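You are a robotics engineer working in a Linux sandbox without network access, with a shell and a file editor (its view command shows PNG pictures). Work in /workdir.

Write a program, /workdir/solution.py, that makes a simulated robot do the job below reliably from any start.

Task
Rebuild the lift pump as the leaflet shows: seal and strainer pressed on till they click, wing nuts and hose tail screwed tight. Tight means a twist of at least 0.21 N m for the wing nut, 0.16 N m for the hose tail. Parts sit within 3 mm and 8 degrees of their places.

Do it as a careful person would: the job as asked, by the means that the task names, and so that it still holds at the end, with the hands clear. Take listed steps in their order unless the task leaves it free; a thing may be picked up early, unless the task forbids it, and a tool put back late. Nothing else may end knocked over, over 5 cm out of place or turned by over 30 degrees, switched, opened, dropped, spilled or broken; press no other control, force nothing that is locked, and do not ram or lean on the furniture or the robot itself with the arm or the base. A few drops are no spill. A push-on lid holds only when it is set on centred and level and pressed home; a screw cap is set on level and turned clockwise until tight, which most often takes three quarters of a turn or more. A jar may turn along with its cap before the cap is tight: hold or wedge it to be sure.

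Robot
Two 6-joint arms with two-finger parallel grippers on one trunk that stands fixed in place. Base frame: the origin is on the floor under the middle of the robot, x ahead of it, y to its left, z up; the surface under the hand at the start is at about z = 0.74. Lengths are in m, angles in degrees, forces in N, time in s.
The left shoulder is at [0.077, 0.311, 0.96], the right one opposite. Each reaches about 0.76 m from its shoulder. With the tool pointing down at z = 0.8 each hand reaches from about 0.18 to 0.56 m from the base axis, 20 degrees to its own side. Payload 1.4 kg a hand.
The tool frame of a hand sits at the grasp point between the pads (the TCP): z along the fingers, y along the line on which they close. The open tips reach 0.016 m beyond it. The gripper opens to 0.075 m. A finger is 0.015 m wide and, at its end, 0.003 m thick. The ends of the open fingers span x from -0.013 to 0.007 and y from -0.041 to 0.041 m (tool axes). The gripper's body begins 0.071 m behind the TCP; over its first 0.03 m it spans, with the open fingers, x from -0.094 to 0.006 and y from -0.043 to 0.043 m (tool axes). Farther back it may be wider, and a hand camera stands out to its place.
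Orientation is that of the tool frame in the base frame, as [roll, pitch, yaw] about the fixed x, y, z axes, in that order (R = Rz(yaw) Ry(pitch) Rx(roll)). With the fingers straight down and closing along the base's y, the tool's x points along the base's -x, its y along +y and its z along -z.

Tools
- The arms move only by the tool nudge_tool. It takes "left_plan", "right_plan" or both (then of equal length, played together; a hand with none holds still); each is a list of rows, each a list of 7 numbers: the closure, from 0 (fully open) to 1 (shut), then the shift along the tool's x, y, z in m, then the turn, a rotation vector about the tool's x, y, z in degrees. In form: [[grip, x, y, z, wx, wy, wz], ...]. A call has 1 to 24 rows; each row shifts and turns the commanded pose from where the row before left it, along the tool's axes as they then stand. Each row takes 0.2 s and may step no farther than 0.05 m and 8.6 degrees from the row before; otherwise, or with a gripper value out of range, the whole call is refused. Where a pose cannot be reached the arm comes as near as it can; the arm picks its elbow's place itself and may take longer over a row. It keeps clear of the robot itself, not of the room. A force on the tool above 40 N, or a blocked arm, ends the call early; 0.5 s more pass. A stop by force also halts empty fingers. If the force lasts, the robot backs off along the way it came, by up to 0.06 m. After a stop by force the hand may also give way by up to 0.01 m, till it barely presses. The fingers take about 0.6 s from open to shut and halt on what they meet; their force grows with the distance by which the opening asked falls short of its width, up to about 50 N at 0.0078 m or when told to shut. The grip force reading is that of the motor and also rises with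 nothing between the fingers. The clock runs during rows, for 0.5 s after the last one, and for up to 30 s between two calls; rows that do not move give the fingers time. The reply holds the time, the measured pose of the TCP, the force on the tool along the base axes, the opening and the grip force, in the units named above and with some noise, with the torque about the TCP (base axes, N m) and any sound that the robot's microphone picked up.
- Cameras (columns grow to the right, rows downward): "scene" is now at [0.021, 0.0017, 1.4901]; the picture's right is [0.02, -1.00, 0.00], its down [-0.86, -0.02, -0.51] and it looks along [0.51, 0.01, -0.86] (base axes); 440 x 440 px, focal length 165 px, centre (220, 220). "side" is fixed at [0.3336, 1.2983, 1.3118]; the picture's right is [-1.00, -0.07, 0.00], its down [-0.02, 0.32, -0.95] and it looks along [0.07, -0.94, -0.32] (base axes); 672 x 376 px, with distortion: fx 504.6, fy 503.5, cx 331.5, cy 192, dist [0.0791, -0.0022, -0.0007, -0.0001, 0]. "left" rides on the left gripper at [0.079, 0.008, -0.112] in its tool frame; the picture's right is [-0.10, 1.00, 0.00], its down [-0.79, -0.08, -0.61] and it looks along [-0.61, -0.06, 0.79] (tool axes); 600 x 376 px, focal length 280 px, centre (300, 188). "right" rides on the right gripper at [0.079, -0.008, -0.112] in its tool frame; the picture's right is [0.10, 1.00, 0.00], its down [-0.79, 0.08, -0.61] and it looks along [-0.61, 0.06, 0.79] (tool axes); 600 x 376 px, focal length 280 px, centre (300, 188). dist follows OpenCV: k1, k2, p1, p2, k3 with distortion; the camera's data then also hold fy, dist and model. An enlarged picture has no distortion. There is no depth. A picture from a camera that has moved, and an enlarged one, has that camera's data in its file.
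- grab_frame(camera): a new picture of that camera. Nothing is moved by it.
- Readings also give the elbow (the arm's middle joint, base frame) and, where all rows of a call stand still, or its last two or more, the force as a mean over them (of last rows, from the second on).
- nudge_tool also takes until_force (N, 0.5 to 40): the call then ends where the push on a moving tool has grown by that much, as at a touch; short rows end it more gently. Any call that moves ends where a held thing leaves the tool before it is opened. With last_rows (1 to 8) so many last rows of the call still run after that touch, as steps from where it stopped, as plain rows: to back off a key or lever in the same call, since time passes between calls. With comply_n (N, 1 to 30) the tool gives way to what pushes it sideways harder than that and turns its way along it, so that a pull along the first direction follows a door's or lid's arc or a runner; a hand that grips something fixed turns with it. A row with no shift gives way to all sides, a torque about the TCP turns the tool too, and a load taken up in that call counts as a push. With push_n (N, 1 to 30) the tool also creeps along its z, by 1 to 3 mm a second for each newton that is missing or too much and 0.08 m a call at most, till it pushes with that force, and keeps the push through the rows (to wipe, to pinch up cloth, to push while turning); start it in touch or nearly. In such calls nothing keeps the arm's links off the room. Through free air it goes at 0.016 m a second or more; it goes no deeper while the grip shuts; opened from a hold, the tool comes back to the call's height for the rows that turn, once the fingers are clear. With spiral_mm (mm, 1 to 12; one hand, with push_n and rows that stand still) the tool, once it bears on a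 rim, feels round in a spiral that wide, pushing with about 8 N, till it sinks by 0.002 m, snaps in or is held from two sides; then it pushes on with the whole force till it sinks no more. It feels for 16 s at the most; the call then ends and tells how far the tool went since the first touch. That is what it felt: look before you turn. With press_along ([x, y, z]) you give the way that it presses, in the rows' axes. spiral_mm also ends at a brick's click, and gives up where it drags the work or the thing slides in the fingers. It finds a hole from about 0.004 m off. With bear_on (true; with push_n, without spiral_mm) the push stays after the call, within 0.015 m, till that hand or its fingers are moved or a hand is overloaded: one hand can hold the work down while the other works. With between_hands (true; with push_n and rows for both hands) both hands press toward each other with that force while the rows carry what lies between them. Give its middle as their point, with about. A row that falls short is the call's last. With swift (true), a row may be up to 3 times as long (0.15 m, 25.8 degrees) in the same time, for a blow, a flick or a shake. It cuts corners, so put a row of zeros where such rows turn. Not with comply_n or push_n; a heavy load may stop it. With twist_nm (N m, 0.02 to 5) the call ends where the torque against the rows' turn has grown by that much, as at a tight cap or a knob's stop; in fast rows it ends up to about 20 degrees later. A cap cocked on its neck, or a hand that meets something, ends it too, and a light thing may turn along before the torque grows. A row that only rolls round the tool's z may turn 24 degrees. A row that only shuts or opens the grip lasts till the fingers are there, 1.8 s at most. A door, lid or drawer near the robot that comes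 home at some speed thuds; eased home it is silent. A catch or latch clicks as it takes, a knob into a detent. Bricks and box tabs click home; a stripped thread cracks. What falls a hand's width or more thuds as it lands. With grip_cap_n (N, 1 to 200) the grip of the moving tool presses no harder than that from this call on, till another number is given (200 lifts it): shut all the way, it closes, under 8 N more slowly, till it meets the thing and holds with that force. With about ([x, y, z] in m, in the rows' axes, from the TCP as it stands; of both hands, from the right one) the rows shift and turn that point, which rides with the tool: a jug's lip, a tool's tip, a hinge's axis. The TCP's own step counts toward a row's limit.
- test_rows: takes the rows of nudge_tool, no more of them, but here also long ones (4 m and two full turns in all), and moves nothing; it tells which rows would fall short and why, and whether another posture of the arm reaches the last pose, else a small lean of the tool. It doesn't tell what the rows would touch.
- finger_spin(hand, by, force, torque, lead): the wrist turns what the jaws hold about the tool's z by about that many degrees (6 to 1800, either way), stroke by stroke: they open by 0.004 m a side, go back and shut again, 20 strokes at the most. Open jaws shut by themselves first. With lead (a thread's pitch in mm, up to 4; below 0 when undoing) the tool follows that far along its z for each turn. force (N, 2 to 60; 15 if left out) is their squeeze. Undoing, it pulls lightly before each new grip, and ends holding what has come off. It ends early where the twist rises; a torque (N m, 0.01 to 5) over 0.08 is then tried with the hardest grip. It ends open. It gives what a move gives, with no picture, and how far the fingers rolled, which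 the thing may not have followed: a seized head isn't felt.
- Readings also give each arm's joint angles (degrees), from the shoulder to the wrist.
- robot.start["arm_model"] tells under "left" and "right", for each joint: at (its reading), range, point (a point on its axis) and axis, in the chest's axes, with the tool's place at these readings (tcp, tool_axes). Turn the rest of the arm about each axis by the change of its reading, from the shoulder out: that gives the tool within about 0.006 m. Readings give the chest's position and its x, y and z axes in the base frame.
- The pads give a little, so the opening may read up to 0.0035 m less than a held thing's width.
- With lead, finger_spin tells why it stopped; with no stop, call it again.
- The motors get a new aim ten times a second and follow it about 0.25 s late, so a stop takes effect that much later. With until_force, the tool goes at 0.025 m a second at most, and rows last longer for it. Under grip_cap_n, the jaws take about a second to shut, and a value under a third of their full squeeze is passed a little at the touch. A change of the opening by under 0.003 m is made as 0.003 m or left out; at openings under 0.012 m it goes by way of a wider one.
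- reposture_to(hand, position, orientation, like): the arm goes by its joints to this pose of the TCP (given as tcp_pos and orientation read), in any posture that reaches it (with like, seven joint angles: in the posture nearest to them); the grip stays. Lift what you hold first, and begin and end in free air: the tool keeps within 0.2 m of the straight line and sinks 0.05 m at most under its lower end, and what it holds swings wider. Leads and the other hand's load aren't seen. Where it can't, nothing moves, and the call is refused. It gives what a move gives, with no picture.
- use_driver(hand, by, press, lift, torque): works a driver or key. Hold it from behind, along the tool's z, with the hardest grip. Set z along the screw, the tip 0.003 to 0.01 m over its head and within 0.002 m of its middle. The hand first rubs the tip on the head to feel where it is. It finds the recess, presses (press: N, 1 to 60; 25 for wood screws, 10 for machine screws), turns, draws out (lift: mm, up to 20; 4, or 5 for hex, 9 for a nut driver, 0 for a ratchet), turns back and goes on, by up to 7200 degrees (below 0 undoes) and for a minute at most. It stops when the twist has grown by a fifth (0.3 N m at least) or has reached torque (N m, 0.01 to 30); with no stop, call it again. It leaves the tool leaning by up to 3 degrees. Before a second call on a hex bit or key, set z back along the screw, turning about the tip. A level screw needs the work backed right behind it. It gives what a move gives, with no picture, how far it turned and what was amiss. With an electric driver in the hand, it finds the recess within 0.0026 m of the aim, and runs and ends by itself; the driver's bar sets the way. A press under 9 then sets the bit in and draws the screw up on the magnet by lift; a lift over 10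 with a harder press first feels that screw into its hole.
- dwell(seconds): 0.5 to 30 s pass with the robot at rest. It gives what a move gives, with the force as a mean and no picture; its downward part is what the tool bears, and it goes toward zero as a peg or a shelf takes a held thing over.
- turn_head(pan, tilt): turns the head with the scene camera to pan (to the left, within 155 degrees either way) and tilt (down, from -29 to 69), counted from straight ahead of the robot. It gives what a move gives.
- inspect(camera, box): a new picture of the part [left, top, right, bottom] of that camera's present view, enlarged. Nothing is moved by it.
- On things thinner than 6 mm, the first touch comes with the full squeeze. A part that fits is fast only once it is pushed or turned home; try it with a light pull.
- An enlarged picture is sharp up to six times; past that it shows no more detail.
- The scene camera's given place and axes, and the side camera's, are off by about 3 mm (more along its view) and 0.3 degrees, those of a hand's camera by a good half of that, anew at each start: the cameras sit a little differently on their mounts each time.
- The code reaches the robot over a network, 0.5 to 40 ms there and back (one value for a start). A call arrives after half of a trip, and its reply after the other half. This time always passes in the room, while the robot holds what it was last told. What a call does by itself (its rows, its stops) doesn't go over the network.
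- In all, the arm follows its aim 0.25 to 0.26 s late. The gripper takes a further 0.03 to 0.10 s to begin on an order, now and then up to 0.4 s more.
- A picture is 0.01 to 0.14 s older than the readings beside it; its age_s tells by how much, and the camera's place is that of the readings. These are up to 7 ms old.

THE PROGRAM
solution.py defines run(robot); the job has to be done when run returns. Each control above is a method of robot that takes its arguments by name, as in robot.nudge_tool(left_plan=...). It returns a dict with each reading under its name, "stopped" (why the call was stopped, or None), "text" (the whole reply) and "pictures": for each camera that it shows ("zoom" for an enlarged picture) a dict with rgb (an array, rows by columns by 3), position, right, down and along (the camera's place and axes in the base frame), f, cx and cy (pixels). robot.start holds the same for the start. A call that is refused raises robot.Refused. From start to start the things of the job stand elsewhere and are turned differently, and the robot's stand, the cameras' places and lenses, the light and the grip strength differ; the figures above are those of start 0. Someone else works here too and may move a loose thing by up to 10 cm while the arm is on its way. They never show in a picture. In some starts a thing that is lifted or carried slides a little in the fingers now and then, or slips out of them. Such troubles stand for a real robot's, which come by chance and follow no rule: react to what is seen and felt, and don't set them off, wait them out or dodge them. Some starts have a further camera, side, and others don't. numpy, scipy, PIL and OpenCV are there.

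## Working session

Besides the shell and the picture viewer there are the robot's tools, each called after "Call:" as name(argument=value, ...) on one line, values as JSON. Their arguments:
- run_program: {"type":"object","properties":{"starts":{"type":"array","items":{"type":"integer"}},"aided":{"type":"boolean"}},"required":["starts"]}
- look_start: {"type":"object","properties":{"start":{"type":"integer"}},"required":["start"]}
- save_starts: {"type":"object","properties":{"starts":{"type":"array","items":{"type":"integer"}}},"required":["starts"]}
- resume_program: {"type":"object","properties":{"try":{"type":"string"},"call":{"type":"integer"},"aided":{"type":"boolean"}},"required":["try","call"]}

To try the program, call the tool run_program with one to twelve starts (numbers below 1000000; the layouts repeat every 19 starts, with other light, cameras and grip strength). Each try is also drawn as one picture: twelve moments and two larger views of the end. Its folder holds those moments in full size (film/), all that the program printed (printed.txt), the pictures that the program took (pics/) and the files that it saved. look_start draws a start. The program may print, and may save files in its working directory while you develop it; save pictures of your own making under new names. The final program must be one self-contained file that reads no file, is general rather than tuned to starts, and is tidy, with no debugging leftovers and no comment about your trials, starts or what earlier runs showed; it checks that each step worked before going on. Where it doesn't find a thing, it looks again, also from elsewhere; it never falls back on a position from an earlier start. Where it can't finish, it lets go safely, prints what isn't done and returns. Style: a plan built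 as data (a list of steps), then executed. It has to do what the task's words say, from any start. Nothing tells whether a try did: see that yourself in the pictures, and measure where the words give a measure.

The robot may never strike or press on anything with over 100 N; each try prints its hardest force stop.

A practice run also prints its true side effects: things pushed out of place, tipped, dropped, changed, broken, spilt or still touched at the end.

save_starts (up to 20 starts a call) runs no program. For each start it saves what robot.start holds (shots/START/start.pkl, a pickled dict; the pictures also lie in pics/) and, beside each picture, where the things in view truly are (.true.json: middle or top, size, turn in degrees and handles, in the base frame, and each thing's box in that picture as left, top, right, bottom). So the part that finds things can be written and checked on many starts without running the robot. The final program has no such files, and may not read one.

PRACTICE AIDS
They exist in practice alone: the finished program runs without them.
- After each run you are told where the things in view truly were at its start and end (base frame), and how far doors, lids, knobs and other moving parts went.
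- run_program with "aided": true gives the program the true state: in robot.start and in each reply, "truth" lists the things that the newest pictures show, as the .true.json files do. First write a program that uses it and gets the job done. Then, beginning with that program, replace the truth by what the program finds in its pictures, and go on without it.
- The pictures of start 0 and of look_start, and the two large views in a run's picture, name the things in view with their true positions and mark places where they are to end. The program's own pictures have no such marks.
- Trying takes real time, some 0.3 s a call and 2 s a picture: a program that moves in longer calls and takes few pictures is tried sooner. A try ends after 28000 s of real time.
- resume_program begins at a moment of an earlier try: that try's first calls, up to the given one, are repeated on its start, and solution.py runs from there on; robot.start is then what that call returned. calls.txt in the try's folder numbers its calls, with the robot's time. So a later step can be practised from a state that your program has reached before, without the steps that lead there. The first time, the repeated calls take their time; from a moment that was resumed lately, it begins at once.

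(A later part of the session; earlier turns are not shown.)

```bash
cd /workdir; cat dev/plan.py dev/find.py
```

```text
# ---------------------------------------------------------------- the bench, and ways to move things on it

HOVER = 45.0
DETOUR = 12.0


class Thing:
    """A part at a pose: on the bench, or (with its grasp) in the frame of the tool that holds it."""

    def __init__(self, part, T, grasp=None):
        self.part, self.T, self.grasp = part, T, grasp

    @property
    def middle(self):
        return apply(self.T, self.part.middle)


class Bench:
    """Where the kit, the parts and the clutter are."""

    CELL = 5
    MAP = grid(range(130, 801, CELL), range(-480, 481, CELL), [TABLE_TOP])[:, :, 0]
    FIXED = [(solid, solid.edges(1e4 * EX, 50.0)[0][:, 2].max()) for solid in BOARD.solids + POSTS.solids + PUMP.solids[:5]]

    def __init__(self, board):
        self.board, self.loose, self.built, self.mishaps = board, [], [], []
        self.table_tint = np.zeros(2)
        self.table, self.open_ground = np.ones(self.MAP.shape[:2]), np.full(self.MAP.shape[:2], 999.0)

    def map_table(self, picture):
        """Find the table's front edge, and the clutter: whatever large thing hides the table, the kit apart."""
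        P = self.MAP.reshape(-1, 3)
        tint = picture.tint(picture.sample(picture.project(self.MAP)))
        kit = picture.hidden(P - EZ, [(KIT, self.board)]).reshape(tint.shape[:2])
        beside = ndimage.distance_transform_edt(~kit) * self.CELL
        self.table_tint = np.median(tint[(beside > 15) & (beside < 50)], 0)
        clear = (beside < 12) | (norm(tint - self.table_tint) < 0.13)
        table = np.maximum.accumulate(ndimage.binary_opening(clear, iterations=2), axis=0)
        covered = ndimage.binary_closing(np.pad(table & ~clear, 3, 'edge'))[3:-3, 3:-3]
        core = ndimage.distance_transform_edt(covered) * self.CELL > 42
        if core.any():
            away, nearest = ndimage.distance_transform_edt(~core, return_indices=True)
            alike = norm(tint - ndimage.median_filter(tint, (9, 9, 1))[tuple(nearest)]) < 0.2
            clutter = ndimage.binary_dilation(covered & (away * self.CELL < 47), iterations=8, mask=covered & alike)
            self.open_ground = (ndimage.distance_transform_edt(~clutter) - ndimage.distance_transform_edt(clutter)) * self.CELL
        unseen = picture.hidden(P, [(STAND, np.eye(4))]).reshape(table.shape).any(1).sum() + 4
        table[:unseen] = table[unseen]
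        self.table = ndimage.median_filter(table.astype(float), (1, 21))

    def look_up(self, chart, P, **options):
        return ndimage.map_coordinates(chart, (P - self.MAP[0, 0])[:, :2].T / self.CELL, order=1, **options)

    def on_table(self, P):
        return self.look_up(self.table, P) > 0.5

    def from_clutter(self, P):
        """How far the places under the points P are from the foot of the clutter."""
        return self.look_up(self.open_ground, P, mode='nearest')

    def move_board(self, board):
        for thing in self.built:
            thing.T = board @ inv(self.board) @ thing.T
        self.board = board

    def ground(self, P):
        """Height of the table, the board or what is fixed on it, under the points P."""
        P = apply(inv(self.board), np.atleast_2d(P))
        height = np.full(len(P), TABLE_TOP)
        for solid, top in self.FIXED:
            P[:, 2] = top - 0.1
            height = np.where(solid.distance(P) < 0, np.maximum(height, BOARD_TOP + top), height)
        return height

    def gaps(self, P, r=0.0, things=()):
        """The gaps between balls of radius r at P and the table, the kit or the things."""
        gaps = P[:, 2] - TABLE_TOP
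        low = P[:, 2] - r < BOARD_TOP + 35
        shapes = [(BOARD, self.board, low), (POSTS, self.board, low),
                  (PUMP, self.board, norm(P - apply(self.board, 40 * EZ)) - r < 115)]
        shapes += [(thing.part.shape, thing.T, norm(P - thing.middle) - r < thing.part.radius + 25) for thing in things]
        for shape, at, near in shapes:
            if near.any():
                gaps[near] = np.minimum(gaps[near], shape.distance(apply(inv(at), P[near])))
        return gaps - r

    def clearance(self, balls, T, but=None):
        """The least gap between balls that ride on T and anything else; clutter is taken to rise like a steep heap."""
        P, r = apply(T, balls[:, :3]), balls[:, 3]
        clutter = 0.55 * (P[:, 2] - TABLE_TOP) + 0.84 * self.from_clutter(P) - 5
        things = [thing for thing in self.loose + self.built if thing is not but]
        return min(self.gaps(P, r, things).min(), (np.minimum(STAND.distance(P), clutter) - r).min())

    def route(self, arm, goal, balls):
        """Joint angles from where the arm is to goal, lifted at the shoulder as far as is needed."""
        ends = [(T[:3, 3], self.clearance(balls, T)) for T in (arm.tool(), arm.tool(goal))]
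        best, best_path = -np.inf, None
        for lift in (0, 3, 6, 10, 15, 21, 28):
            corners = [arm.q, arm.q - lift * np.eye(6)[1], goal - lift * np.eye(6)[1], goal] if lift else [arm.q, goal]
            spare = np.inf
            for a, b in zip(corners, corners[1:]):
                for q in np.linspace(a, b, int(norm(b - a) / 5) + 2)[1:]:
                    T = arm.tool(q)
                    wanted = min(22, *[room + 0.25 * norm(T[:3, 3] - end) for end, room in ends])
                    spare = min(spare, self.clearance(balls, T) - wanted)
            if spare > -2:
                return corners[1:]
            if spare > best:
                best, best_path = spare, corners[1:]
        if best < -15:
            raise Trouble('no free way for the arm')
        return best_path

    def effort(self, arm, T):
        """How awkward tool poses are for the arm, or like ones that went wrong; infinite where out of reach."""
        q = arm.rough_joints(T)
        leeway = np.minimum(arm.chain.leeway(q), arm.chain.leeway(arm.rough_joints(pose(HOVER * EZ) @ T)))
        tilt = tool_tilt(T)
        cost = (((tilt - 15) / 22) ** 2 + (T[..., 2, 1] / 0.15) ** 2 + (np.maximum(0, 20 - leeway) / 8) ** 2
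                + (q[..., 5] / 70) ** 2 + ((q[..., 4] - 90) / 40) ** 2)
        for bad in self.mishaps:
            cost = cost + 4 * np.exp(-(norm(T[..., :3, 3] - bad[:3, 3]) / 60) ** 2 - (turn_between(T, bad) / 25) ** 2)
        return np.where((leeway > 4) & (np.abs(T[..., 2, 1]) < 0.6) & (tilt > -45) & (tilt < 80), cost, np.inf)

    def free_places(self, radius):
        """Flat spots where a thing of that radius can be set down."""
        P = grid(range(250, 521, 25), range(-225, 226, 25), [0]).reshape(-1, 3)
        rings = P[:, None] + [polar(r, a) for r in (0.5 * radius, radius + 8) for a in range(0, 360, 30)]
        heights = self.ground(rings.reshape(-1, 3)).reshape(len(P), -1)
        P[:, 2] = heights[:, 0]
        free = (np.ptp(heights, axis=1) < 1) & self.on_table(P - (radius + 50) * EX) & (self.from_clutter(P) > radius + 60)
        for thing in [*self.loose, Thing(COVER, self.board)]:
            free &= norm((P - thing.middle)[:, :2]) > radius + thing.part.radius + 25
        return P[free]


def tool_tilt(T):
    return np.degrees(np.arctan2(-T[..., 2, 0], -T[..., 2, 2]))


def turn_between(T, other):
    return np.degrees(np.arccos(np.clip(((T[..., :3, :3] * other[:3, :3]).sum((-1, -2)) - 1) / 2, -1, 1)))


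def cheapest(costs, count=400):
    """Indices of the finite costs, from the lowest up."""
    order = np.argsort(costs, axis=None)[:count]
    return [np.unravel_index(k, costs.shape) for k in order if np.isfinite(costs.flat[k])]


def release_opening(grasp):
    return grasp.width + 7


ROUND = np.array([spin(a) for a in range(0, 360, 15)])
SET_DOWN_TILTS = np.arange(-35, 66, 5)
Move = collections.namedtuple('Move', 'arm grasp start opening direct cost')


def set_down_costs(part, G):
    """For each of the tool poses G in the part's frame: what it costs to set the part down at each tool tilt."""
    ups = np.array([tool_pose((0, 0, 0), 0, tilt)[2, :3] for tilt in SET_DOWN_TILTS])
    up = np.einsum('gij,tj->gti', G[:, :3, :3], ups)
    room = (up * G[:, None, :3, 3]).sum(-1) + (ups @ HAND_CORNERS.T).min(-1) - (up @ part.points[::3].T).min(-1)
    return np.where(room > -1, part.upset(up) + 0.5 * np.maximum(0, 3 - room) ** 2, np.inf)


def grasp_table(part, grasps):
    """The grasps, their poses, and for each what it costs to set the part down and take it anew."""
    G = np.array([grasp.T for grasp in grasps])
    return grasps, G, DETOUR + (set_down_costs(part, G) + ((SET_DOWN_TILTS - 15) / 22) ** 2).min(1)


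@functools.lru_cache(None)
def exact_grasps(part):
    return grasp_table(part, [grasp for grasp in part.grasps if grasp.fits()])


def rough_grasps(thing):
    """Pinches from any side, good enough to carry a thing out of a tight spot."""
    grasps = []
    for yaw in range(0, 360, 12):
        side = polar(1, yaw + 90)
        extent = (apply(thing.T, thing.part.points) - thing.middle) @ side
        centre, width = thing.middle + side * (extent.max() + extent.min()) / 2, min(round(np.ptp(extent)), 59)
        grasps += [Grasp(thing.part, inv(thing.T) @ tool_pose(centre, yaw, tilt), width, *spot)
                   for tilt in range(0, 51, 10) for spot in PAD_SPOTS[2:]]
    return grasp_table(thing.part, grasps)


def choose(bench, arms, goal, screwed, thing, near=None, rough=False, tries=1000):
    """The easiest Move, if any: take thing so that it fits on goal, and turns there if screwed, or to set it down better."""
    part = thing.part
    grasps, G, detour = rough_grasps(thing) if rough else exact_grasps(part)
    starts = thing.T @ part.spins[:1 if rough else None, None] @ G
    ends = goal @ (ROUND if screwed else part.spins)[:, None] @ G
    take = np.array([bench.effort(arm, starts) for arm in arms]) + [(8 - grasp.margin) ** 2 / 9 for grasp in grasps]
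    take[:, (starts[..., 2, :3] @ HAND_CORNERS.T).min(-1) + starts[..., 2, 3] < TABLE_TOP - 1] = np.inf
    if near is not None:
        take += turn_between(starts, near) / 20
    put = np.array([bench.effort(arm, ends) for arm in arms]) + (np.inf if rough else 0)
    if screwed:
        put[:, np.abs(tool_tilt(ends) - 25) > 22] = np.inf
        put = (put + ndimage.maximum_filter1d(put, 7, axis=1, mode='wrap')) / 2
    openings = {}

    def cramp(T, opening):
        room = bench.clearance(hand_balls(opening), T, thing)
        return np.inf if room < -2 else 1.5 * max(0, 2.5 - room) ** 2

    def weigh(costs, key, T, width, spares):
        """Once for each pose, choose the fingers' opening and add what lack of room costs; whether nothing was added."""
        if key in openings:
            return True
        least = cost = cramp(T, width + 2)
        for spare in spares if np.isfinite(least) else ():
            wide = max(least, cramp(T, width + spare)) + (spares[0] - spare) ** 2 / 20
            if key not in openings or wide < cost:
                openings[key], cost = width + spare, wide
            if cost == least:
                break
        costs[key[1:]] += cost
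        return not cost

    for _ in range(tries):
        total = take + np.minimum(put.min(1), detour)[:, None]
        a, s, g = np.unravel_index(total.argmin(), total.shape)
        grasp, e = grasps[g], put[a, :, g].argmin()
        direct = put[a, e, g] < detour[g]
        if not np.isfinite(total[a, s, g]):
            return None
        if (weigh(take, ('take', a, s, g), starts[s, g], grasp.width, (16, 10, 6))
                and (not direct or weigh(put, ('put', a, e, g), ends[e, g], grasp.width, (7,)))):
            return Move(arms[a], grasp, starts[s, g], openings['take', a, s, g], direct, total[a, s, g])


def next_move(*situation, **options):
    """What choose() gives, or a rough Move where that is much easier."""
    move = choose(*situation, **options)
    if move is None or move.cost > 40:
        rough = choose(*situation, rough=True, **options)
        if rough and (move is None or rough.cost + 5 < move.cost):
            return rough
    return move


def set_down_pose(bench, arm, outlook):
    """A tool pose at which what the arm holds can be let go on a free spot, so that the next Move, outlook(thing), is easy."""
    held, places = arm.held, bench.free_places(arm.held.part.radius)
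    ahead = bearing(np.array([380, 0, 0]) - arm.chain.base[:3, 3])
    remote = norm((places[:, :2] - (370, 0)) / (80, 150))[:, None] ** 2
    best, best_pose = np.inf, None
    for yaw in range(-120, 121, 30):
        turns = [tool_pose((0, 0, 0), ahead + yaw, tilt) @ held.T for tilt in SET_DOWN_TILTS]
        T = np.array([held.part.standing(turn[:3, :3]) @ inv(held.T) for turn in turns])
        T = np.array([pose(place) @ T for place in places]).reshape(-1, *T.shape)
        costs = bench.effort(arm, T) + set_down_costs(held.part, inv(held.T)[None])[0] + remote
        for k in cheapest(costs, 150):
            if costs[k] > best:
                break
            if (bench.clearance(hand_balls(held.grasp.width + 16), T[k]) > -1
                    and bench.clearance(hand_balls(FULL_OPENING), shifted(T[k], 20 * EZ)) > 12):
                move = outlook(Thing(held.part, held.part.settled(T[k] @ held.T)))
                total = costs[k] + (move.cost if move else 99)
                if total < best:
                    best, best_pose = total, T[k]
                break
    if best_pose is None:
        raise Trouble('there is no place to set the %s down' % held.part.name)
    return best_pose


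def free_turn(bench, arm, seat, hold, opening):
    """The widest range of yaws, (low, high), through which the tool can go at seat @ spin(yaw) @ hold."""
    yaws = np.arange(-180, 180, 5) + bearing(seat[:3, 3] - arm.chain.base[:3, 3]) - bearing(np.cross((seat @ hold)[:3, 1], EZ))
    T = seat @ np.array([spin(yaw) for yaw in yaws]) @ hold
    free = np.minimum(arm.chain.leeway(arm.rough_joints(T)), arm.chain.leeway(arm.rough_joints(pose(30 * EZ) @ T))) > 4
    for k in np.flatnonzero(free):
        free[k] = bench.clearance(hand_balls(opening), T[k]) > 0.5
    runs, count = ndimage.label(free)
    if not count:
        return 0.0, 0.0
    yaws = yaws[runs == 1 + np.bincount(runs)[1:].argmax()]
    return yaws[0], yaws[-1]


# ---------------------------------------------------------------- finding things

def overview(robot):
    """The scene camera's view of the table, put together from enlarged pieces."""
    wide = robot.grab_frame(camera='scene')['pictures']['scene']
    at, size, side, zoom = camera_pose(wide), np.array(wide['rgb'].shape[1::-1]), 88, 5
    corners = Picture(wide, at).project(grid((190, 800), (-480, 480), [TABLE_TOP]).reshape(-1, 3))
    low, high = np.clip([corners.min(0), corners.max(0)], 0, size).astype(int)
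    count = np.minimum(np.ceil((high - low) / side).astype(int), size // side)
    left, top = np.minimum(low, size - side * count).tolist()

    def piece(u, v):
        rgb = robot.inspect(camera='scene', box=[u, v, u + side, v + side])['pictures']['zoom']['rgb']
        exposure = wide['rgb'][v:v + side, u:u + side].mean((0, 1)) / (rgb.mean((0, 1)) + 0.01)
        return cv2.resize(rgb, (zoom * side, zoom * side)) * exposure

    rgb = np.vstack([np.hstack([piece(left + side * i, top + side * j) for i in range(count[0])]) for j in range(count[1])])
    return Picture(dict(rgb=rgb, f=zoom * wide['f'], cx=zoom * (wide['cx'] - left), cy=zoom * (wide['cy'] - top)), at)


def find_board(picture, others):
    """The kit's pose in the overview."""
    guesses = [pose((x, 0, BOARD_TOP)) @ spin(a) for x in (340, 440, 540) for a in (-12, -6, 0, 6, 12)]
    fits = []
    for _, T, guess in search(picture.shrunk(4), KIT, guesses, 36)[:3]:
        T = pose(picture.on_level(picture.project(T[:3, 3]), BOARD_TOP), guess[:3, :3])
        fits.append(fit([picture], KIT, T, T, spread((20, 20, 5), (0.5, 0.5, 5)), others, (24, 16, 10, 6, 4, 3)))
    best = max(fits, key=lambda result: result.share, default=None)
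    if best is None or best.share < 0.4:
        raise Trouble('the kit is not to be seen')
    return best.T


def wood_colour(picture, board, others=()):
    X = apply(board, grid(range(-115, 116, 10), range(-280, 281, 10), [0]).reshape(-1, 3))
    X = X[picture.contains(X) & ~picture.hidden(X, [(PUMP, board), *others])]
    return np.median(picture.sample(picture.project(X)[None])[0], 0)


def likeness(bench, picture, part, others):
    """How much each pixel has the part's colour and not the ground's; nothing where other things are known to be."""
    tint, shade = picture.tint(picture.smooth), np.log((picture.smooth[..., 1] + 4) / (picture.wood[1] + 4))
    ground = 3.3
    for end in (np.array([0.27, -0.22]), bench.table_tint):
        along = np.clip(tint @ end / (end @ end), 0, 1.1)
        ground = np.minimum(ground, norm(tint - along[..., None] * end) / 0.045)
    like = 0.5 + 0.5 * np.tanh((ground ** 2 - norm((tint - part.tint) / part.tint_spread) ** 2) / 4)
    like *= np.clip(0.5 + 4 * np.minimum(shade - part.shades[0], part.shades[1] - shade), 0, 1)
    v, u = np.nonzero(like > 0.05)
    X = picture.on_level(np.c_[u, v], TABLE_TOP)
    known = np.zeros(like.shape, np.uint8)
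    known[v, u] = ~bench.on_table(X - 10 * EX) | picture.hidden(X, others) | (bench.from_clutter(X) < 3)
    return np.where(cv2.dilate(known, np.ones((3, 3))), 0, like).astype(np.float32)


def may_lean(bench, part, T):
    ring = bench.ground([apply(T, part.middle) + polar(part.radius + 3, a) for a in range(0, 360, 20)])
    return np.ptp(ring) > 1


def touch_down(bench, part, T, eye):
    """T slid along the line of sight till the part just touches what it lies on."""
    slides = np.arange(-12, 12.1, 0.75)[:, None] * unit(apply(T, part.middle) - eye)
    P = apply(T, part.points[::2]) + slides[:, None]
    gaps = bench.gaps(P.reshape(-1, 3)).reshape(len(slides), -1).min(1)
    return shifted(T, slides[(np.abs(gaps) + 0.1 * norm(slides)).argmin()])


def ways_to_lie(bench, picture, part, pixel):
    """Poses that a part may have whose middle shows at the pixel."""
    def lying(R, level):
        T = shifted(part.standing(R), level * EZ)
        middle = apply(T, part.middle)
        return shifted(T, picture.on_level(pixel, middle[2]) - middle)

    rests = [rot(EZ * yaw) @ rot(EX * tilt) for tilt in part.rests for yaw in range(0, 360 if tilt % 180 else part.period, 15)]
    middle = picture.on_level(pixel, TABLE_TOP + 15)
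    ring = np.array([polar(part.radius + 3, a) for a in range(0, 360, 20)])
    heights = bench.ground(middle + np.vstack([ring, 0.4 * ring, 0 * EZ]))
    poses = [lying(R, level) for level in np.unique(heights) for R in rests]
    if np.ptp(heights) > 5:
        edge = np.cross(unit((heights[:len(ring)] > heights.min()) @ ring + 1e-6 * EX), EZ)
        poses += [lying(rot(edge * lean) @ R, heights.min()) for lean in range(15, int(1500 / part.radius), 15) for R in rests]
    return poses


def read_marks(picture, part, T):
    """Of the poses that show the same outline as T, the one that the impeller's flat or the strainer's slots bear out."""
    def brightness(at, P):
        return np.log(picture.sample(picture.project(apply(at, P))[None])[0].sum(1) + 12)

    if part is IMPELLER:
        flat = grid((-1, 0, 1), [-3.5], [15]).reshape(-1, 3)
        return max((T @ spin(a) for a in range(0, 360, 60)), key=lambda at: brightness(at, flat).sum())
    if part is STRAINER and abs(T[2, 2]) > 0.7:
        flip = turned(np.eye(4), part.middle, 180 * EX)
        T = T if T[2, 2] > 0 else T @ flip
        ring = np.abs(np.fft.rfft(brightness(T, [polar(10, a, 22) for a in range(0, 360, 5)])))
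        return T if ring[12] > 3 * np.median(ring[8:17]) + 0.3 else T @ flip
    return T


class Sighting:
    """A pose of a part, with how well its edges (share) and its colour (overlap) bear it out."""

    def __init__(self, T, share=0.0, overlap=0.0, score=-1.0):
        self.T, self.share, self.overlap, self.score = T, share, overlap, score
        self.merit = share + overlap


def identify(bench, picture, part, guesses, reach, others):
    """The best Sighting of a part within reach (mm) of the guessed poses."""
    best, middle = Sighting(guesses[0]), apply(guesses[0], part.middle)
    if not picture.contains(middle):
        return best
    picture, scale = picture.cut(middle, 1.3 * part.radius + reach), picture.scale(middle)
    small = picture.shrunk(int(np.clip(round(part.radius * scale / 16), 1, 6)))
    like = likeness(bench, small, part, others)
    paint, others = (1.35 * like - 0.35) / 300, [*others, (BOARD, bench.board)]
    reaches = [int(np.clip(r * scale, 3, 14)) for r in (2.5, 1.8, 1.2, 0.7, 0.5)]

    def covered(T):
        uv, inside = small.silhouette(part, T)
        return uv[inside]

    def oddness(T):
        return min(0.15, part.leans(T[2, :3]).min() / 120)

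    found = search(small, part.shape, guesses, reach * small.scale(middle), others, paint, covered)
    for _, T, guess in sorted(found, key=lambda match: oddness(match[2]) - match[0])[:8]:
        start = apply(guess, part.middle)
        T = shifted(guess, picture.on_level(picture.project(apply(T, part.middle)), start[2]) - start)
        lean = 1 if abs(T[2, 2]) > 0.99 else 4
        if may_lean(bench, part, T):
            T = fit([picture], part.shape, T, T, spread((10, 10, 4), (15, 15, 30)), others, reaches[:4]).T
            T, lean = touch_down(bench, part, T, picture.at[:3, 3]), 5
        result = fit([picture], part.shape, T, T, spread((10, 10, 0.8), (lean, lean, 30)), others, reaches)
        uv, inside = small.silhouette(part, result.T)
        values = ndimage.map_coordinates(like, uv[:, ::-1].T, order=1)
        inside &= ~small.hidden(small.on_level(uv, apply(result.T, part.middle)[2]), others)
        inside &= bench.from_clutter(small.on_level(uv, TABLE_TOP)) > 3
        overlap = values[inside].sum() / (inside.sum() + values[~inside].sum() + 5)
        score = (1.35 * values[inside] - 0.35).sum() / 300 + result.share * result.count / (result.count + 20) - oddness(result.T)
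        if score > best.score:
            best = Sighting(result.T, result.share, overlap, score)
    return best


def blobs(bench, picture, part, others):
    """Pixels at which much of a part's colour is gathered, the strongest first."""
    scale = picture.scale(picture.on_level(picture.size / 2, BOARD_TOP))
    small = picture.shrunk(max(1, int(scale * 2.5)))
    radius = part.radius * scale * small.f / picture.f
    mass = cv2.GaussianBlur(likeness(bench, small, part, others), (0, 0), 0.55 * radius, borderType=cv2.BORDER_CONSTANT)
    v, u = np.nonzero((mass == ndimage.maximum_filter(mass, int(1.5 * radius))) & (mass > 0.06))
    return (np.c_[u, v][np.argsort(-mass[v, u])] - small.c) * picture.f / small.f + picture.c


def spot(bench, picture, part, others, pixels):
    """Sightings of a kind of part, lying in any way, at the pixels; the surest first."""
    def seen_as(kind, pixel):
        return identify(bench, picture, kind, ways_to_lie(bench, picture, kind, pixel), 0.5 * kind.radius, others)

    found = []
    for pixel in pixels:
        sighting = seen_as(part, pixel)
        if sighting.merit > 0.4 and (part not in LOOKALIKES or seen_as(LOOKALIKES[part], pixel).merit < sighting.merit + 0.05):
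            found.append(sighting)
    return sorted(found, key=lambda sighting: -sighting.merit)


def trace(picture, part, guesses, reach, doubt, others):
    """The best Fit of a part's edges alone, within reach (mm) of the guessed poses."""
    middle = apply(guesses[0], part.middle)
    small = picture.shrunk(int(np.clip(picture.scale(middle) / 2.5, 1, 4)))
    found = search(small, part.shape, guesses, reach * small.scale(middle), others)[:3]
    fits = [fit([picture], part.shape, T, guess, doubt, others) for _, T, guess in found]
    return max(fits, key=lambda result: result.share * result.count / (result.count + 20), default=Fit(guesses[0]))
```

```bash
cd /workdir; cat dev/harness.py dev/truth.py dev/dog.py dev/full.py lg.sh dev/off.py
```

```text
# ======================= development harness (not part of the final program)
import pickle, io, time as _time, sys as _sys, traceback as _tb, base64, zlib
np.set_printoptions(precision=2, suppress=True, linewidth=200)
_LOG = open('log.txt', 'w'); _T0 = _time.time(); _N = [0]; _NOW = [0.0]; _CALLS = [0]; _LAST = {}; _DEPTH = [0]
def log(*a):
    print('[%4d %6.1f %4.0f]' % (_CALLS[0], _NOW[0], _time.time() - _T0), ' ' * _DEPTH[0], *a, file=_LOG); _LOG.flush()
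def tl(T): return 'p %s yaw %.0f tilt %.0f side %.0f' % (T[:3, 3].round(1), bearing(np.cross(T[:3, 1], EZ)), tool_tilt(T), np.degrees(np.arcsin(T[2, 1])))
def th(t): return '%s mid %s tilt %.0f yaw %.0f' % (t.part.name, t.middle.round(1), angle_between(t.T[:3, 2], EZ), bearing(t.T[:3, 0]))
def overlay(name, p, items, others=(), extra=None):
    im = np.clip(p.smooth, 0, 255).astype(np.uint8)[:, :, ::-1].copy()
    for k, (shape, T) in enumerate(items):
        P, n = p.outline(shape, T, others, spacing=6)
        for u in p.project(apply(T, P)):
            cv2.circle(im, tuple(np.round(u * 16).astype(int)), 9, [(255, 0, 255), (0, 255, 0), (255, 255, 0), (0, 0, 255)][k % 4], -1, cv2.LINE_AA, 4)
    _N[0] += 1; fn = 'o%03d_%s' % (_N[0], name.replace(' ', '')); cv2.imwrite(fn + '.jpg', im)
    shot = dict(f=p.shot['f'], cx=p.shot['cx'], cy=p.shot['cy'], jpg=cv2.imencode('.jpg', np.clip(p.shot['rgb'], 0, 255).astype(np.uint8)[:, :, ::-1], [1, 96, cv2.IMWRITE_JPEG_SAMPLING_FACTOR, cv2.IMWRITE_JPEG_SAMPLING_FACTOR_444])[1])
    open(fn + '.pkl', 'wb').write(dumps(dict(shot=shot, at=p.at, wood=p.wood, T=[T for _, T in items], extra=extra)))
    return fn
_pi = Picture.__init__
def _pinit(self, shot, at, wood=None):
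    _pi(self, shot, at, wood); self.shot = shot
Picture.__init__ = _pinit
class Spy:
    def __init__(self, robot): self._r = robot; self.start = robot.start; self.Refused = robot.Refused; self.truth = robot.start.get('truth')
    def __getattr__(self, name):
        f = getattr(self._r, name)
        def call(**k):
            r = f(**k); _CALLS[0] += 1; _NOW[0] = r.get('time_s', _NOW[0]); self.last = r
            if r.get('truth'): self.truth = r['truth']
            odd = [l for l in r['text'].split('\n') if not l.startswith(('stops so far', 'time_s', 'left_', 'right_', 'chest', 'head', 'left joints', 'right joints'))]
            if name not in ('grab_frame', 'inspect') and odd or r['stopped'] or r.get('heard'):
                log('   <%s %s> %s' % (name, {a: b for a, b in k.items() if 'plan' not in a and a not in ('position', 'orientation')}, ' | '.join(odd)[:300]))
            return r
        return call
def true_of(robot, part):
    return [((np.array(t['centre']) * 1000).round(0).tolist(), t['yaw'], t['tilt']) for t in robot.truth or [] if NAMES.get(t['name']) is part]
def _keep(name):
    f = globals()[name]
    def g(*a, **k):
        _LAST[name] = r = f(*a, **k); _LAST.setdefault('all' + name, []).append(r); del _LAST['all' + name][:-4]; return r
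    globals()[name] = g
for _n in ('fit', 'identify', 'trace', 'overview'): _keep(_n)
def _wrap(cls, name, before=None, after=None):
    f = getattr(cls, name)
    def g(self, *a, **k):
        ctx = before(self, *a, **k) if before else None
        _DEPTH[0] += 1
        try: r = f(self, *a, **k)
        except Exception as e:
            _DEPTH[0] -= 1
            if not getattr(e, 'logged', 0): e.logged = 1; log('!!', name, type(e).__name__, e)
            raise
        _DEPTH[0] -= 1
        if after: after(self, r, ctx, *a, **k)
        return r
    setattr(cls, name, g)
_wrap(Arm, 'look', None, lambda s, r, c, *a, **k: _LAST.update(pic=r))
_wrap(Arm, 'learn', lambda s, *a, **k: s.tool(), lambda s, r, c, pics, shape, T, place, others=(), **k: log('learn', s.hand, r, '%.2f n%d' % (_LAST['fit'].share, _LAST['fit'].count), gap(c, s.tool()), 'q3 %.0f' % s.q[2], overlay('learn', pics[-1].but(at=place(s.error)), [(shape, T)], others) if not r or norm(gap(c, s.tool())[:3]) > 2.5 else ''))
_wrap(Arm, 'settle', lambda s, *a, **k: _CALLS[0], lambda s, r, c, T, *a, **k: log('settle', gap(T, s.tool()), 'tries', _CALLS[0] - c))
_wrap(Arm, 'grip', None, lambda s, r, c, o, *a, **k: log('grip', s.hand, '%.1f -> %.1f' % (o, s.opening)) if o < 13 else None)
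_wrap(Crew, 'travel', lambda s, arm, T: log('travel', arm.hand, tl(T)))
def _surveyed(s, r, c):
    log('SURVEY board', s.bench.board[:3, 3], '%.1f' % bearing(s.bench.board[:3, 0]), overlay('survey', _LAST['overview'], [(t.part.shape, t.T) for t in s.bench.loose]))
    for t in s.bench.loose: log('    ', th(t))
    log('    runners-up', [(t.part.name, t.middle.round()) for t in s.runners_up])
_wrap(Crew, 'survey', None, _surveyed)
def _sighted(s, r, c, arm, thing, reach, anyhow=False):
    log('sight', r, th(thing), 'moved', gap(c, thing.T), [('%.2f/%.2f/%.2f' % (x.share, x.overlap, x.score)) for x in _LAST['allidentify'][-1 - anyhow:]], true_of(s.robot, thing.part) if anyhow else '',
        overlay('sight' + thing.part.name, _LAST['pic'], [(thing.part.shape, thing.T)], s.occluders(arm), dict(bench=s.bench, part=thing.part, T=c, tool=arm.tool(), opening=arm.opening) if anyhow or not r else None))
_wrap(Crew, 'sight', lambda s, arm, thing, *a, **k: thing.T, _sighted)
def _held(s, r, c, arm, *a, **k):
    h = arm.held
    log('held', r, h.part.name, '%.2f' % _LAST['trace'].share, gap(c, h.T), 'open %.1f' % arm.opening, 'world', th(Thing(h.part, arm.tool() @ h.T)), true_of(s.robot, h.part) if a else '', overlay('held' + h.part.name, _LAST['pic'].but(at=arm.mount()), [(h.part.shape, h.T)], [(hand_shape(arm.opening), np.eye(4))], dict(before=c, opening=arm.opening, grasp=h.grasp)))
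_wrap(Crew, 'sight_held', lambda s, arm, *a, **k: arm.held.T, _held)
_wrap(Crew, 'locate', lambda s, part: log('LOCATE', part.name))
_choose = next_move
def next_move(*a, **k):
    t = _time.time(); m = _choose(*a, **k)
    log('choose', m and (m.arm.hand, tl(m.start), 'w %.0f/%.0f' % (m.grasp.width, m.opening), m.grasp.spot, 'direct' if m.direct else 'detour', 'rough' * (m.grasp not in m.grasp.part.grasps), 'c%.0f %.1fs' % (m.cost, _time.time() - t))); return m
_wrap(Job, 'take', lambda s, thing, move: log('TAKE', th(thing)))
_wrap(Job, 'set_down', lambda s, arm: log('SET DOWN'), lambda s, r, c, arm: log('set down', th(s.bench.loose[0])))
_wrap(Job, 'put_on', lambda s, arm, step: log('PUT ON'))
_wrap(Job, 'feel_in', lambda s, *a: _CALLS[0], lambda s, r, c, arm, T: log('feel_in', r, gap(T, arm.tool())[:3], 'calls', _CALLS[0] - c, 'F', s.robot.last[arm.hand + '_wrist_force']))
_wrap(Job, 'start_thread', None, lambda s, r, c, arm, step, T: log('started', tl(T), '->', tl(arm.tool()), 'z %.1f' % ((arm.tool() @ arm.held.T)[2, 3] - BOARD_TOP)))
_wrap(Job, 'find_on_seat', None, lambda s, r, c, arm, step: log('on seat', step.part.name, bool(r), '%.2f' % _LAST['trace'].share, gap(s.seat(step), _LAST['trace'].T), tl(arm.tool())[-26:], [t for t in true_of(s.robot, step.part) if norm(np.array(t[0]) - s.seat(step)[:3, 3]) < 30], overlay('seat', _LAST['pic'], [(step.part.shape, _LAST['trace'].T)], s.occluders(arm) + [(PUMP, s.bench.board)])))
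_wrap(Job, 'press', lambda s, step, thing, most: log('PRESS', most), lambda s, r, c, *a: log('pressed', r.heard))
_wrap(Job, 'screw', lambda s, step, thing: log('SCREW'))
_wrap(Job, 'tighten', lambda s, *a: _LAST.update(tight=1), lambda s, r, c, *a: (_LAST.update(tight=0), log('tighten', r)))
_wrap(Arm, 'run', None, lambda s, r, c, *a, **k: log('   lag %.2f twist %.2f open %.1f' % ((s.aim - s.q)[5], s.twist, s.opening)) if _LAST.get('tight') else None)
_wrap(Job, 'recover', lambda s: (_LAST.update(tight=0), log('RECOVER')))
def _step(s, step, again):
    log('STEP', 10 - len(s.todo), step.part.name, 'again', again); checkpoint(s, '%d_%d' % (10 - len(s.todo), again))
_wrap(Job, 'carry_out', _step)
class _P(pickle.Pickler):
    def persistent_id(self, o):
        if isinstance(o, Spy): return ('robot',)
        if isinstance(o, Part): return ('part', PARTS.index(o))
        if isinstance(o, Grasp) and o in o.part.grasps: return ('grasp', PARTS.index(o.part), o.part.grasps.index(o))
        if isinstance(o, Step): return ('step', [x is o for x in PLAN].index(True))
        if isinstance(o, type) and globals().get(o.__name__) is o and o.__module__ == Job.__module__: return ('class', o.__name__)
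        if isinstance(o, np.ndarray) and o.ndim == 3 and o.size > 3e5: return ('zeros', o.shape)
def dumps(o):
    b = io.BytesIO(); _P(b).dump(o); return b.getvalue()
def checkpoint(job, name):
    open('ck_%s.pkl' % name, 'wb').write(dumps(dict(calls=_CALLS[0], job=job)))
def dev_run(robot, main, seconds):
    dog = watchdog(seconds); robot = Spy(robot)
    try:
        if BLOB:
            st = loads(zlib.decompress(base64.b64decode(BLOB)), robot); _CALLS[0] = st['calls']; job = st['job']
            job.get_ready = lambda again: None
        else: job = Job(robot)
        main(job)
    except Exception: log(_tb.format_exc()); print(_tb.format_exc()[-600:])
    log('END'); dog.cancel()

NAMES = {'shaft seal': SEAL, 'pump impeller': IMPELLER, 'pump gasket': GASKET, 'pump cover': COVER, 'wing nut': NUT, 'inlet strainer': STRAINER, 'valve poppet': POPPET, 'hose tail': TAIL}
import pickle, io
def loads(b, robot=None):
    class U(pickle.Unpickler):
        def persistent_load(self, p):
            k = p[0]
            return robot if k == 'robot' else PARTS[p[1]] if k == 'part' else PARTS[p[1]].grasps[p[2]] if k == 'grasp' else PLAN[p[1]] if k == 'step' else globals()[p[1]] if k == 'class' else np.zeros(p[1], np.uint8)
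    return U(io.BytesIO(b)).load()


import os as _os, threading as _th, faulthandler as _fh, sys as _sys
def watchdog(seconds):
    def bite():
        print('WATCHDOG'); _sys.stdout.flush()
        _fh.dump_traceback(open('watchdog.txt', 'w')); _os._exit(3)
    t = _th.Timer(seconds, bite); t.daemon = True; t.start()
    return t
TRIES = 3
def run(robot): dev_run(robot, Job.work, 3000)
#!/bin/bash
# lg.sh run_dir from_call to_call [grep -v pattern]
awk -v a=$2 -v b=$3 '{n=substr($0,2,4)+0; if (n>=a && n<=b) print}' $1/log.txt | grep -v "${4:-travel\|learn.*True}" | sed -E 's/^\[ *([0-9]+) +[0-9.]+ +[0-9]+\]/\1/; s/\[\(\[.*\)\]//; s/  +/ /g; s/wing nut/nut/g; s/array//g; s/ o([0-9]+)_[a-z]*/ o\1/' | cut -c1-${W:-200}
# offline helpers
import pickle, sys, json, glob, time, os
sys.path.insert(0, '/workdir/dev')
for _f in ('geo', 'vis', 'kin', 'models', 'arm', 'plan', 'find', 'job', 'truth'):
    if os.path.exists(f'/workdir/dev/{_f}.py'): exec(compile(open(f'/workdir/dev/{_f}.py').read(), f'/workdir/dev/{_f}.py', 'exec'))
from mont import mont
np.set_printoptions(precision=2, suppress=True, linewidth=170)
def draw(p, items, scale=1, others=(), spacing=5):
    im = cv2.resize(np.clip(p.smooth, 0, 255).astype(np.uint8)[:, :, ::-1], None, fx=scale, fy=scale, interpolation=cv2.INTER_CUBIC)
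    for k, (shape, T) in enumerate(items):
        P, n = p.outline(shape, T, others, spacing=spacing)
        for u in (p.project(apply(T, P)) + 0.5) * scale - 0.5:
            cv2.circle(im, tuple(np.round(u * 16).astype(int)), 10, [(255, 0, 255), (0, 255, 0), (255, 255, 0), (0, 0, 255)][k % 4], -1, cv2.LINE_AA, 4)
    return im
def all_edges(shape, eye, step):
    return np.vstack([s.edges(eye, step)[0] for s in shape.solids])
def fit_params(make, par, groups, free, sigma=1.0, rounds=(6, 4, 3, 2, 2), verbose=True):
    """groups: list of dict(pics, T, others, mean, cov). Joint GN on poses and shape parameters."""
    from scipy.spatial import cKDTree
    par = dict(par); p0 = dict(par); m = len(free)
    for reach in rounds:
        shape = make(**par)
        pert = [make(**{**par, k: par[k] + 1e-4}) for k in free]
        H = np.eye(m) / sigma ** 2; g = np.array([p0[k] - par[k] for k in free]) / sigma ** 2
        back = []; ag = 0; n_all = 0
        for G in groups:
            T = G['T']; A = np.zeros((6 + m, 6 + m)); b = np.zeros(6 + m)
            for p in G['pics']:
                P, n = p.outline(shape, T, G.get('others', ()), spacing=4)
                if len(P) < 5: continue
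                eye = (inv(T) @ p.at)[:3, 3]; step = max(0.4, 4 * norm(eye) / p.f)
                E0 = all_edges(shape, eye, step); idx = cKDTree(E0).query(P)[1]
                X = apply(T, P); uv = p.project(X); C = p.local(X)
                off, st = p.edges_near(uv, n, reach + 1)
                w = np.tanh(st / 2) ** 2 / (1 + (off / (0.45 * reach)) ** 2) ** 2
                bi = w.argmax(1)[:, None]; miss = np.take_along_axis(off, bi, 1)[:, 0]; w = np.take_along_axis(w, bi, 1)[:, 0]
                gg = (p.f / C[:, 2:] * np.c_[n, -(n * C[:, :2]).sum(1) / C[:, 2]]) @ p.at[:3, :3].T
                Js = []
                for s in pert:
                    E1 = all_edges(s, eye, step)
                    d = (E1[idx] - P) if len(E1) == len(E0) else E1[cKDTree(E1).query(P)[1]] - P
                    d[norm(d) > 0.01] = 0
                    Js.append(((d @ T[:3, :3].T) * gg).sum(1) / 1e-4)
                J = np.c_[gg, np.radians(np.cross(X - T[:3, 3], gg)), np.array(Js).T]
                A += (J.T * w) @ J; b += (J.T * w) @ miss; ag += w.sum(); n_all += len(w)
            pr = np.linalg.inv(G['cov']) if 'cov' in G else np.eye(6) * 0.01
            A[:6, :6] += pr
            if 'mean' in G: b[:6] += pr @ gap(T, G['mean'])
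            Ai = np.linalg.inv(A[:6, :6])
            H += A[6:, 6:] - A[6:, :6] @ Ai @ A[:6, 6:]; g += b[6:] - A[6:, :6] @ Ai @ b[:6]
            back.append((G, Ai, A[:6, 6:], b[:6]))
        d = np.linalg.solve(H, g)
        for k, x in zip(free, d): par[k] += x
        for G, Ai, B, b in back: G['T'] = moved(G['T'], Ai @ (b - B @ d))
    if verbose:
        sd = np.sqrt(np.diag(np.linalg.inv(H)))
        print('share %.3f' % (ag / n_all), ', '.join(f'{k}={par[k]:.2f}' + (f'(±{s:.2f})' if s > 0.1 else '') for k, s in zip(free, sd)))
    return par

def load_pic(fn):
    d = loads(open(fn, 'rb').read()); d['shot']['rgb'] = cv2.imdecode(d['shot']['jpg'], 1)[:, :, ::-1].copy()
    return Picture(d['shot'], d['at'], d['wood']), d
def sheet(ims, cols, w, h, fn='/workdir/pics/m.png'):
    ims = [cv2.resize(i, (w, h), interpolation=cv2.INTER_AREA) for i in ims]
    ims += [np.zeros_like(ims[0])] * (-len(ims) % cols)
    cv2.imwrite(fn, np.vstack([np.hstack(ims[i:i + cols]) for i in range(0, len(ims), cols)]))
def label(im, text, s=0.9):
    im = np.ascontiguousarray(im); cv2.putText(im, text, (5, 28), cv2.FONT_HERSHEY_SIMPLEX, s, (0, 0, 255), 2); return im

def upright(T): return pose(T[:3, 3], rot_onto(T[:3, 2], EZ) @ T[:3, :3])
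```

```bash
cd /workdir; ls runs | tail -8; for s in 1 6 11 17; do echo "=== $s"; grep -n '!!\|STEP\|END' runs/028_start$s/log.txt | cut -c1-150; done
```

```text
027_start21
027_start23
027_start24
027_start25
028_start1
028_start11
028_start17
028_start6
=== 1
29:[  36   55.5   98]  STEP 0 seal again 0
62:[  78   96.8  154]  STEP 1 impeller again 0
100:[ 131  154.3  254]   !! press Trouble the fingertips do not reach the impeller
102:[ 135  160.3  259]  STEP 1 impeller again 1
115:[ 155  180.3  293]  STEP 2 gasket again 0
138:[ 184  209.9  349]  STEP 3 cover again 0
161:[ 212  240.8  401]  STEP 4 wing nut again 0
241:[ 331  430.9  951]     !! run Stopped stopped in row 3 (left hand): the torque grew by the amount asked; the commanded pose is now the measured on
284:[ 373  461.9 1085]     !! run Stopped stopped in row 1 (left hand): the held thing left the tool; the commanded pose is now the measured one
286:[ 376  464.2 1091]  !! recover Trouble a pose is out of reach
288:[ 378  465.8 1097]  !! recover Trouble a pose is out of reach
290:[ 381  472.4 1105]  END
=== 6
31:[  39   57.2  100]  STEP 0 seal again 0
64:[  81  103.2  157]  STEP 1 impeller again 0
94:[ 118  139.7  214]    !! run Stopped stopped in row 2 (left hand): the force on the tool passed its limit at 40 N (the readings are from after the 
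98:[ 124  143.6  220]  STEP 2 gasket again 0
121:[ 151  167.9  258]  STEP 3 cover again 0
144:[ 179  199.6  306]  STEP 4 wing nut again 0
169:[ 210  230.0  348]  !! carry_out Trouble the wing nut is not where it was
171:[ 213  235.2  351]  STEP 4 wing nut again 1
186:[ 230  256.9  375]   !! take Trouble the fingers missed the wing nut
188:[ 235  266.5  383]  STEP 4 wing nut again 2
265:[ 346  459.4  936]     !! run Stopped stopped in row 14 (right hand): the torque grew by the amount asked; the commanded pose is now the measured 
279:[ 361  470.1  974]  STEP 5 wing nut again 0
314:[ 405  534.1 1051]  !! carry_out Trouble the wing nut is not where it was
316:[ 408  539.2 1055]  STEP 5 wing nut again 1
371:[ 491  690.8 1337]     !! run Stopped stopped in row 15 (left hand): the torque grew by the amount asked; the commanded pose is now the measured o
382:[ 503  699.0 1362]  STEP 6 wing nut again 0
433:[ 582  843.6 1658]     !! run Stopped stopped in row 14 (left hand): the torque grew by the amount asked; the commanded pose is now the measured o
445:[ 595  852.4 1684]  STEP 7 strainer again 0
478:[ 635  891.1 1744]  STEP 8 poppet again 0
501:[ 663  918.5 1785]  STEP 9 hose tail again 0
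536:[ 712  997.6 1956]     !! run Stopped stopped in row 22 (left hand): the torque grew by the amount asked; the commanded pose is now the measured o
547:[ 726 1011.7 1983]  END
=== 11
31:[  39   63.3  115]  STEP 0 seal again 0
64:[  83  107.5  170]  STEP 1 impeller again 0
96:[ 127  150.5  238]  STEP 2 gasket again 0
119:[ 155  176.8  279]  STEP 3 cover again 0
142:[ 185  208.8  323]  STEP 4 wing nut again 0
167:[ 214  243.8  371]  !! carry_out Trouble the wing nut is not where it was
169:[ 217  248.9  374]  STEP 4 wing nut again 1
221:[ 296  390.9  803]     !! run Stopped stopped in row 16 (right hand): the torque grew by the amount asked; the commanded pose is now the measured 
239:[ 315  408.1  861]     !! run Stopped stopped in row 2 (right hand): the torque grew by the amount asked; the commanded pose is now the measured o
256:[ 333  420.7  907]  STEP 5 wing nut again 0
336:[ 456  615.5 1288]     !! run Stopped stopped in row 3 (left hand): the torque grew by the amount asked; the commanded pose is now the measured on
370:[ 491  640.7 1393]  STEP 6 wing nut again 0
475:[ 643  890.5 1839]     !! run Stopped stopped in row 2 (left hand): the torque grew by the amount asked; the commanded pose is now the measured on
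482:[ 649  895.0 1859]     !! run Stopped stopped in row 1 (left hand): the held thing left the tool; the commanded pose is now the measured one
484:[ 654  901.7 1867]  STEP 6 wing nut again 1
493:[ 665  917.9 1889]     !! run Stopped stopped in row 2 (left hand): the torque grew by the amount asked; the commanded pose is now the measured on
501:[ 674  923.8 1904]  STEP 7 strainer again 0
534:[ 720  974.0 1995]  STEP 8 poppet again 0
557:[ 751 1010.3 2044]  !! carry_out Trouble the poppet is not home
559:[ 754 1015.4 2048]  STEP 8 poppet again 1
563:[ 758 1019.5 2052]  STEP 9 hose tail again 0
598:[ 807 1098.9 2217]     !! run Stopped stopped in row 24 (left hand): the torque grew by the amount asked; the commanded pose is now the measured o
610:[ 822 1114.2 2246]  END
=== 17
31:[  41   59.9  105]  STEP 0 seal again 0
64:[  84  107.6  162]  STEP 1 impeller again 0
105:[ 148  169.7  256]  STEP 2 gasket again 0
128:[ 176  196.0  300]  STEP 3 cover again 0
151:[ 206  227.5  341]  STEP 4 wing nut again 0
176:[ 236  262.4  392]  !! carry_out Trouble the wing nut is not where it was
178:[ 239  268.2  397]  STEP 4 wing nut again 1
230:[ 318  414.4  825]     !! run Stopped stopped in row 13 (right hand): the torque grew by the amount asked; the commanded pose is now the measured 
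243:[ 332  423.8  858]  STEP 5 wing nut again 0
268:[ 364  466.2  915]  !! carry_out Trouble the wing nut is not where it was
270:[ 367  473.6  920]  STEP 5 wing nut again 1
325:[ 454  636.2 1233]    !! run Stopped stopped in row 14 (left hand): the held thing left the tool; the commanded pose is now the measured one
327:[ 459  645.1 1240]  STEP 5 wing nut again 2
336:[ 470  660.8 1261]     !! run Stopped stopped in row 2 (left hand): the torque grew by the amount asked; the commanded pose is now the measured on
344:[ 479  666.8 1277]  STEP 6 wing nut again 0
456:[ 628  843.1 1540]     !! run Stopped stopped in row 14 (left hand): the held thing left the tool; the commanded pose is now the measured one
458:[ 632  848.9 1544]  STEP 6 wing nut again 1
534:[ 750 1060.6 1934]     !! run Stopped stopped in row 15 (right hand): the torque grew by the amount asked; the commanded pose is now the measured 
543:[ 760 1067.4 1953]  STEP 7 strainer again 0
576:[ 806 1113.5 2031]  STEP 8 poppet again 0
599:[ 834 1142.5 2068]  STEP 9 hose tail again 0
657:[ 920 1280.9 2343]     !! run Stopped stopped in row 23 (left hand): the torque grew by the amount asked; the commanded pose is now the measured o
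668:[ 934 1295.4 2371]  END
```

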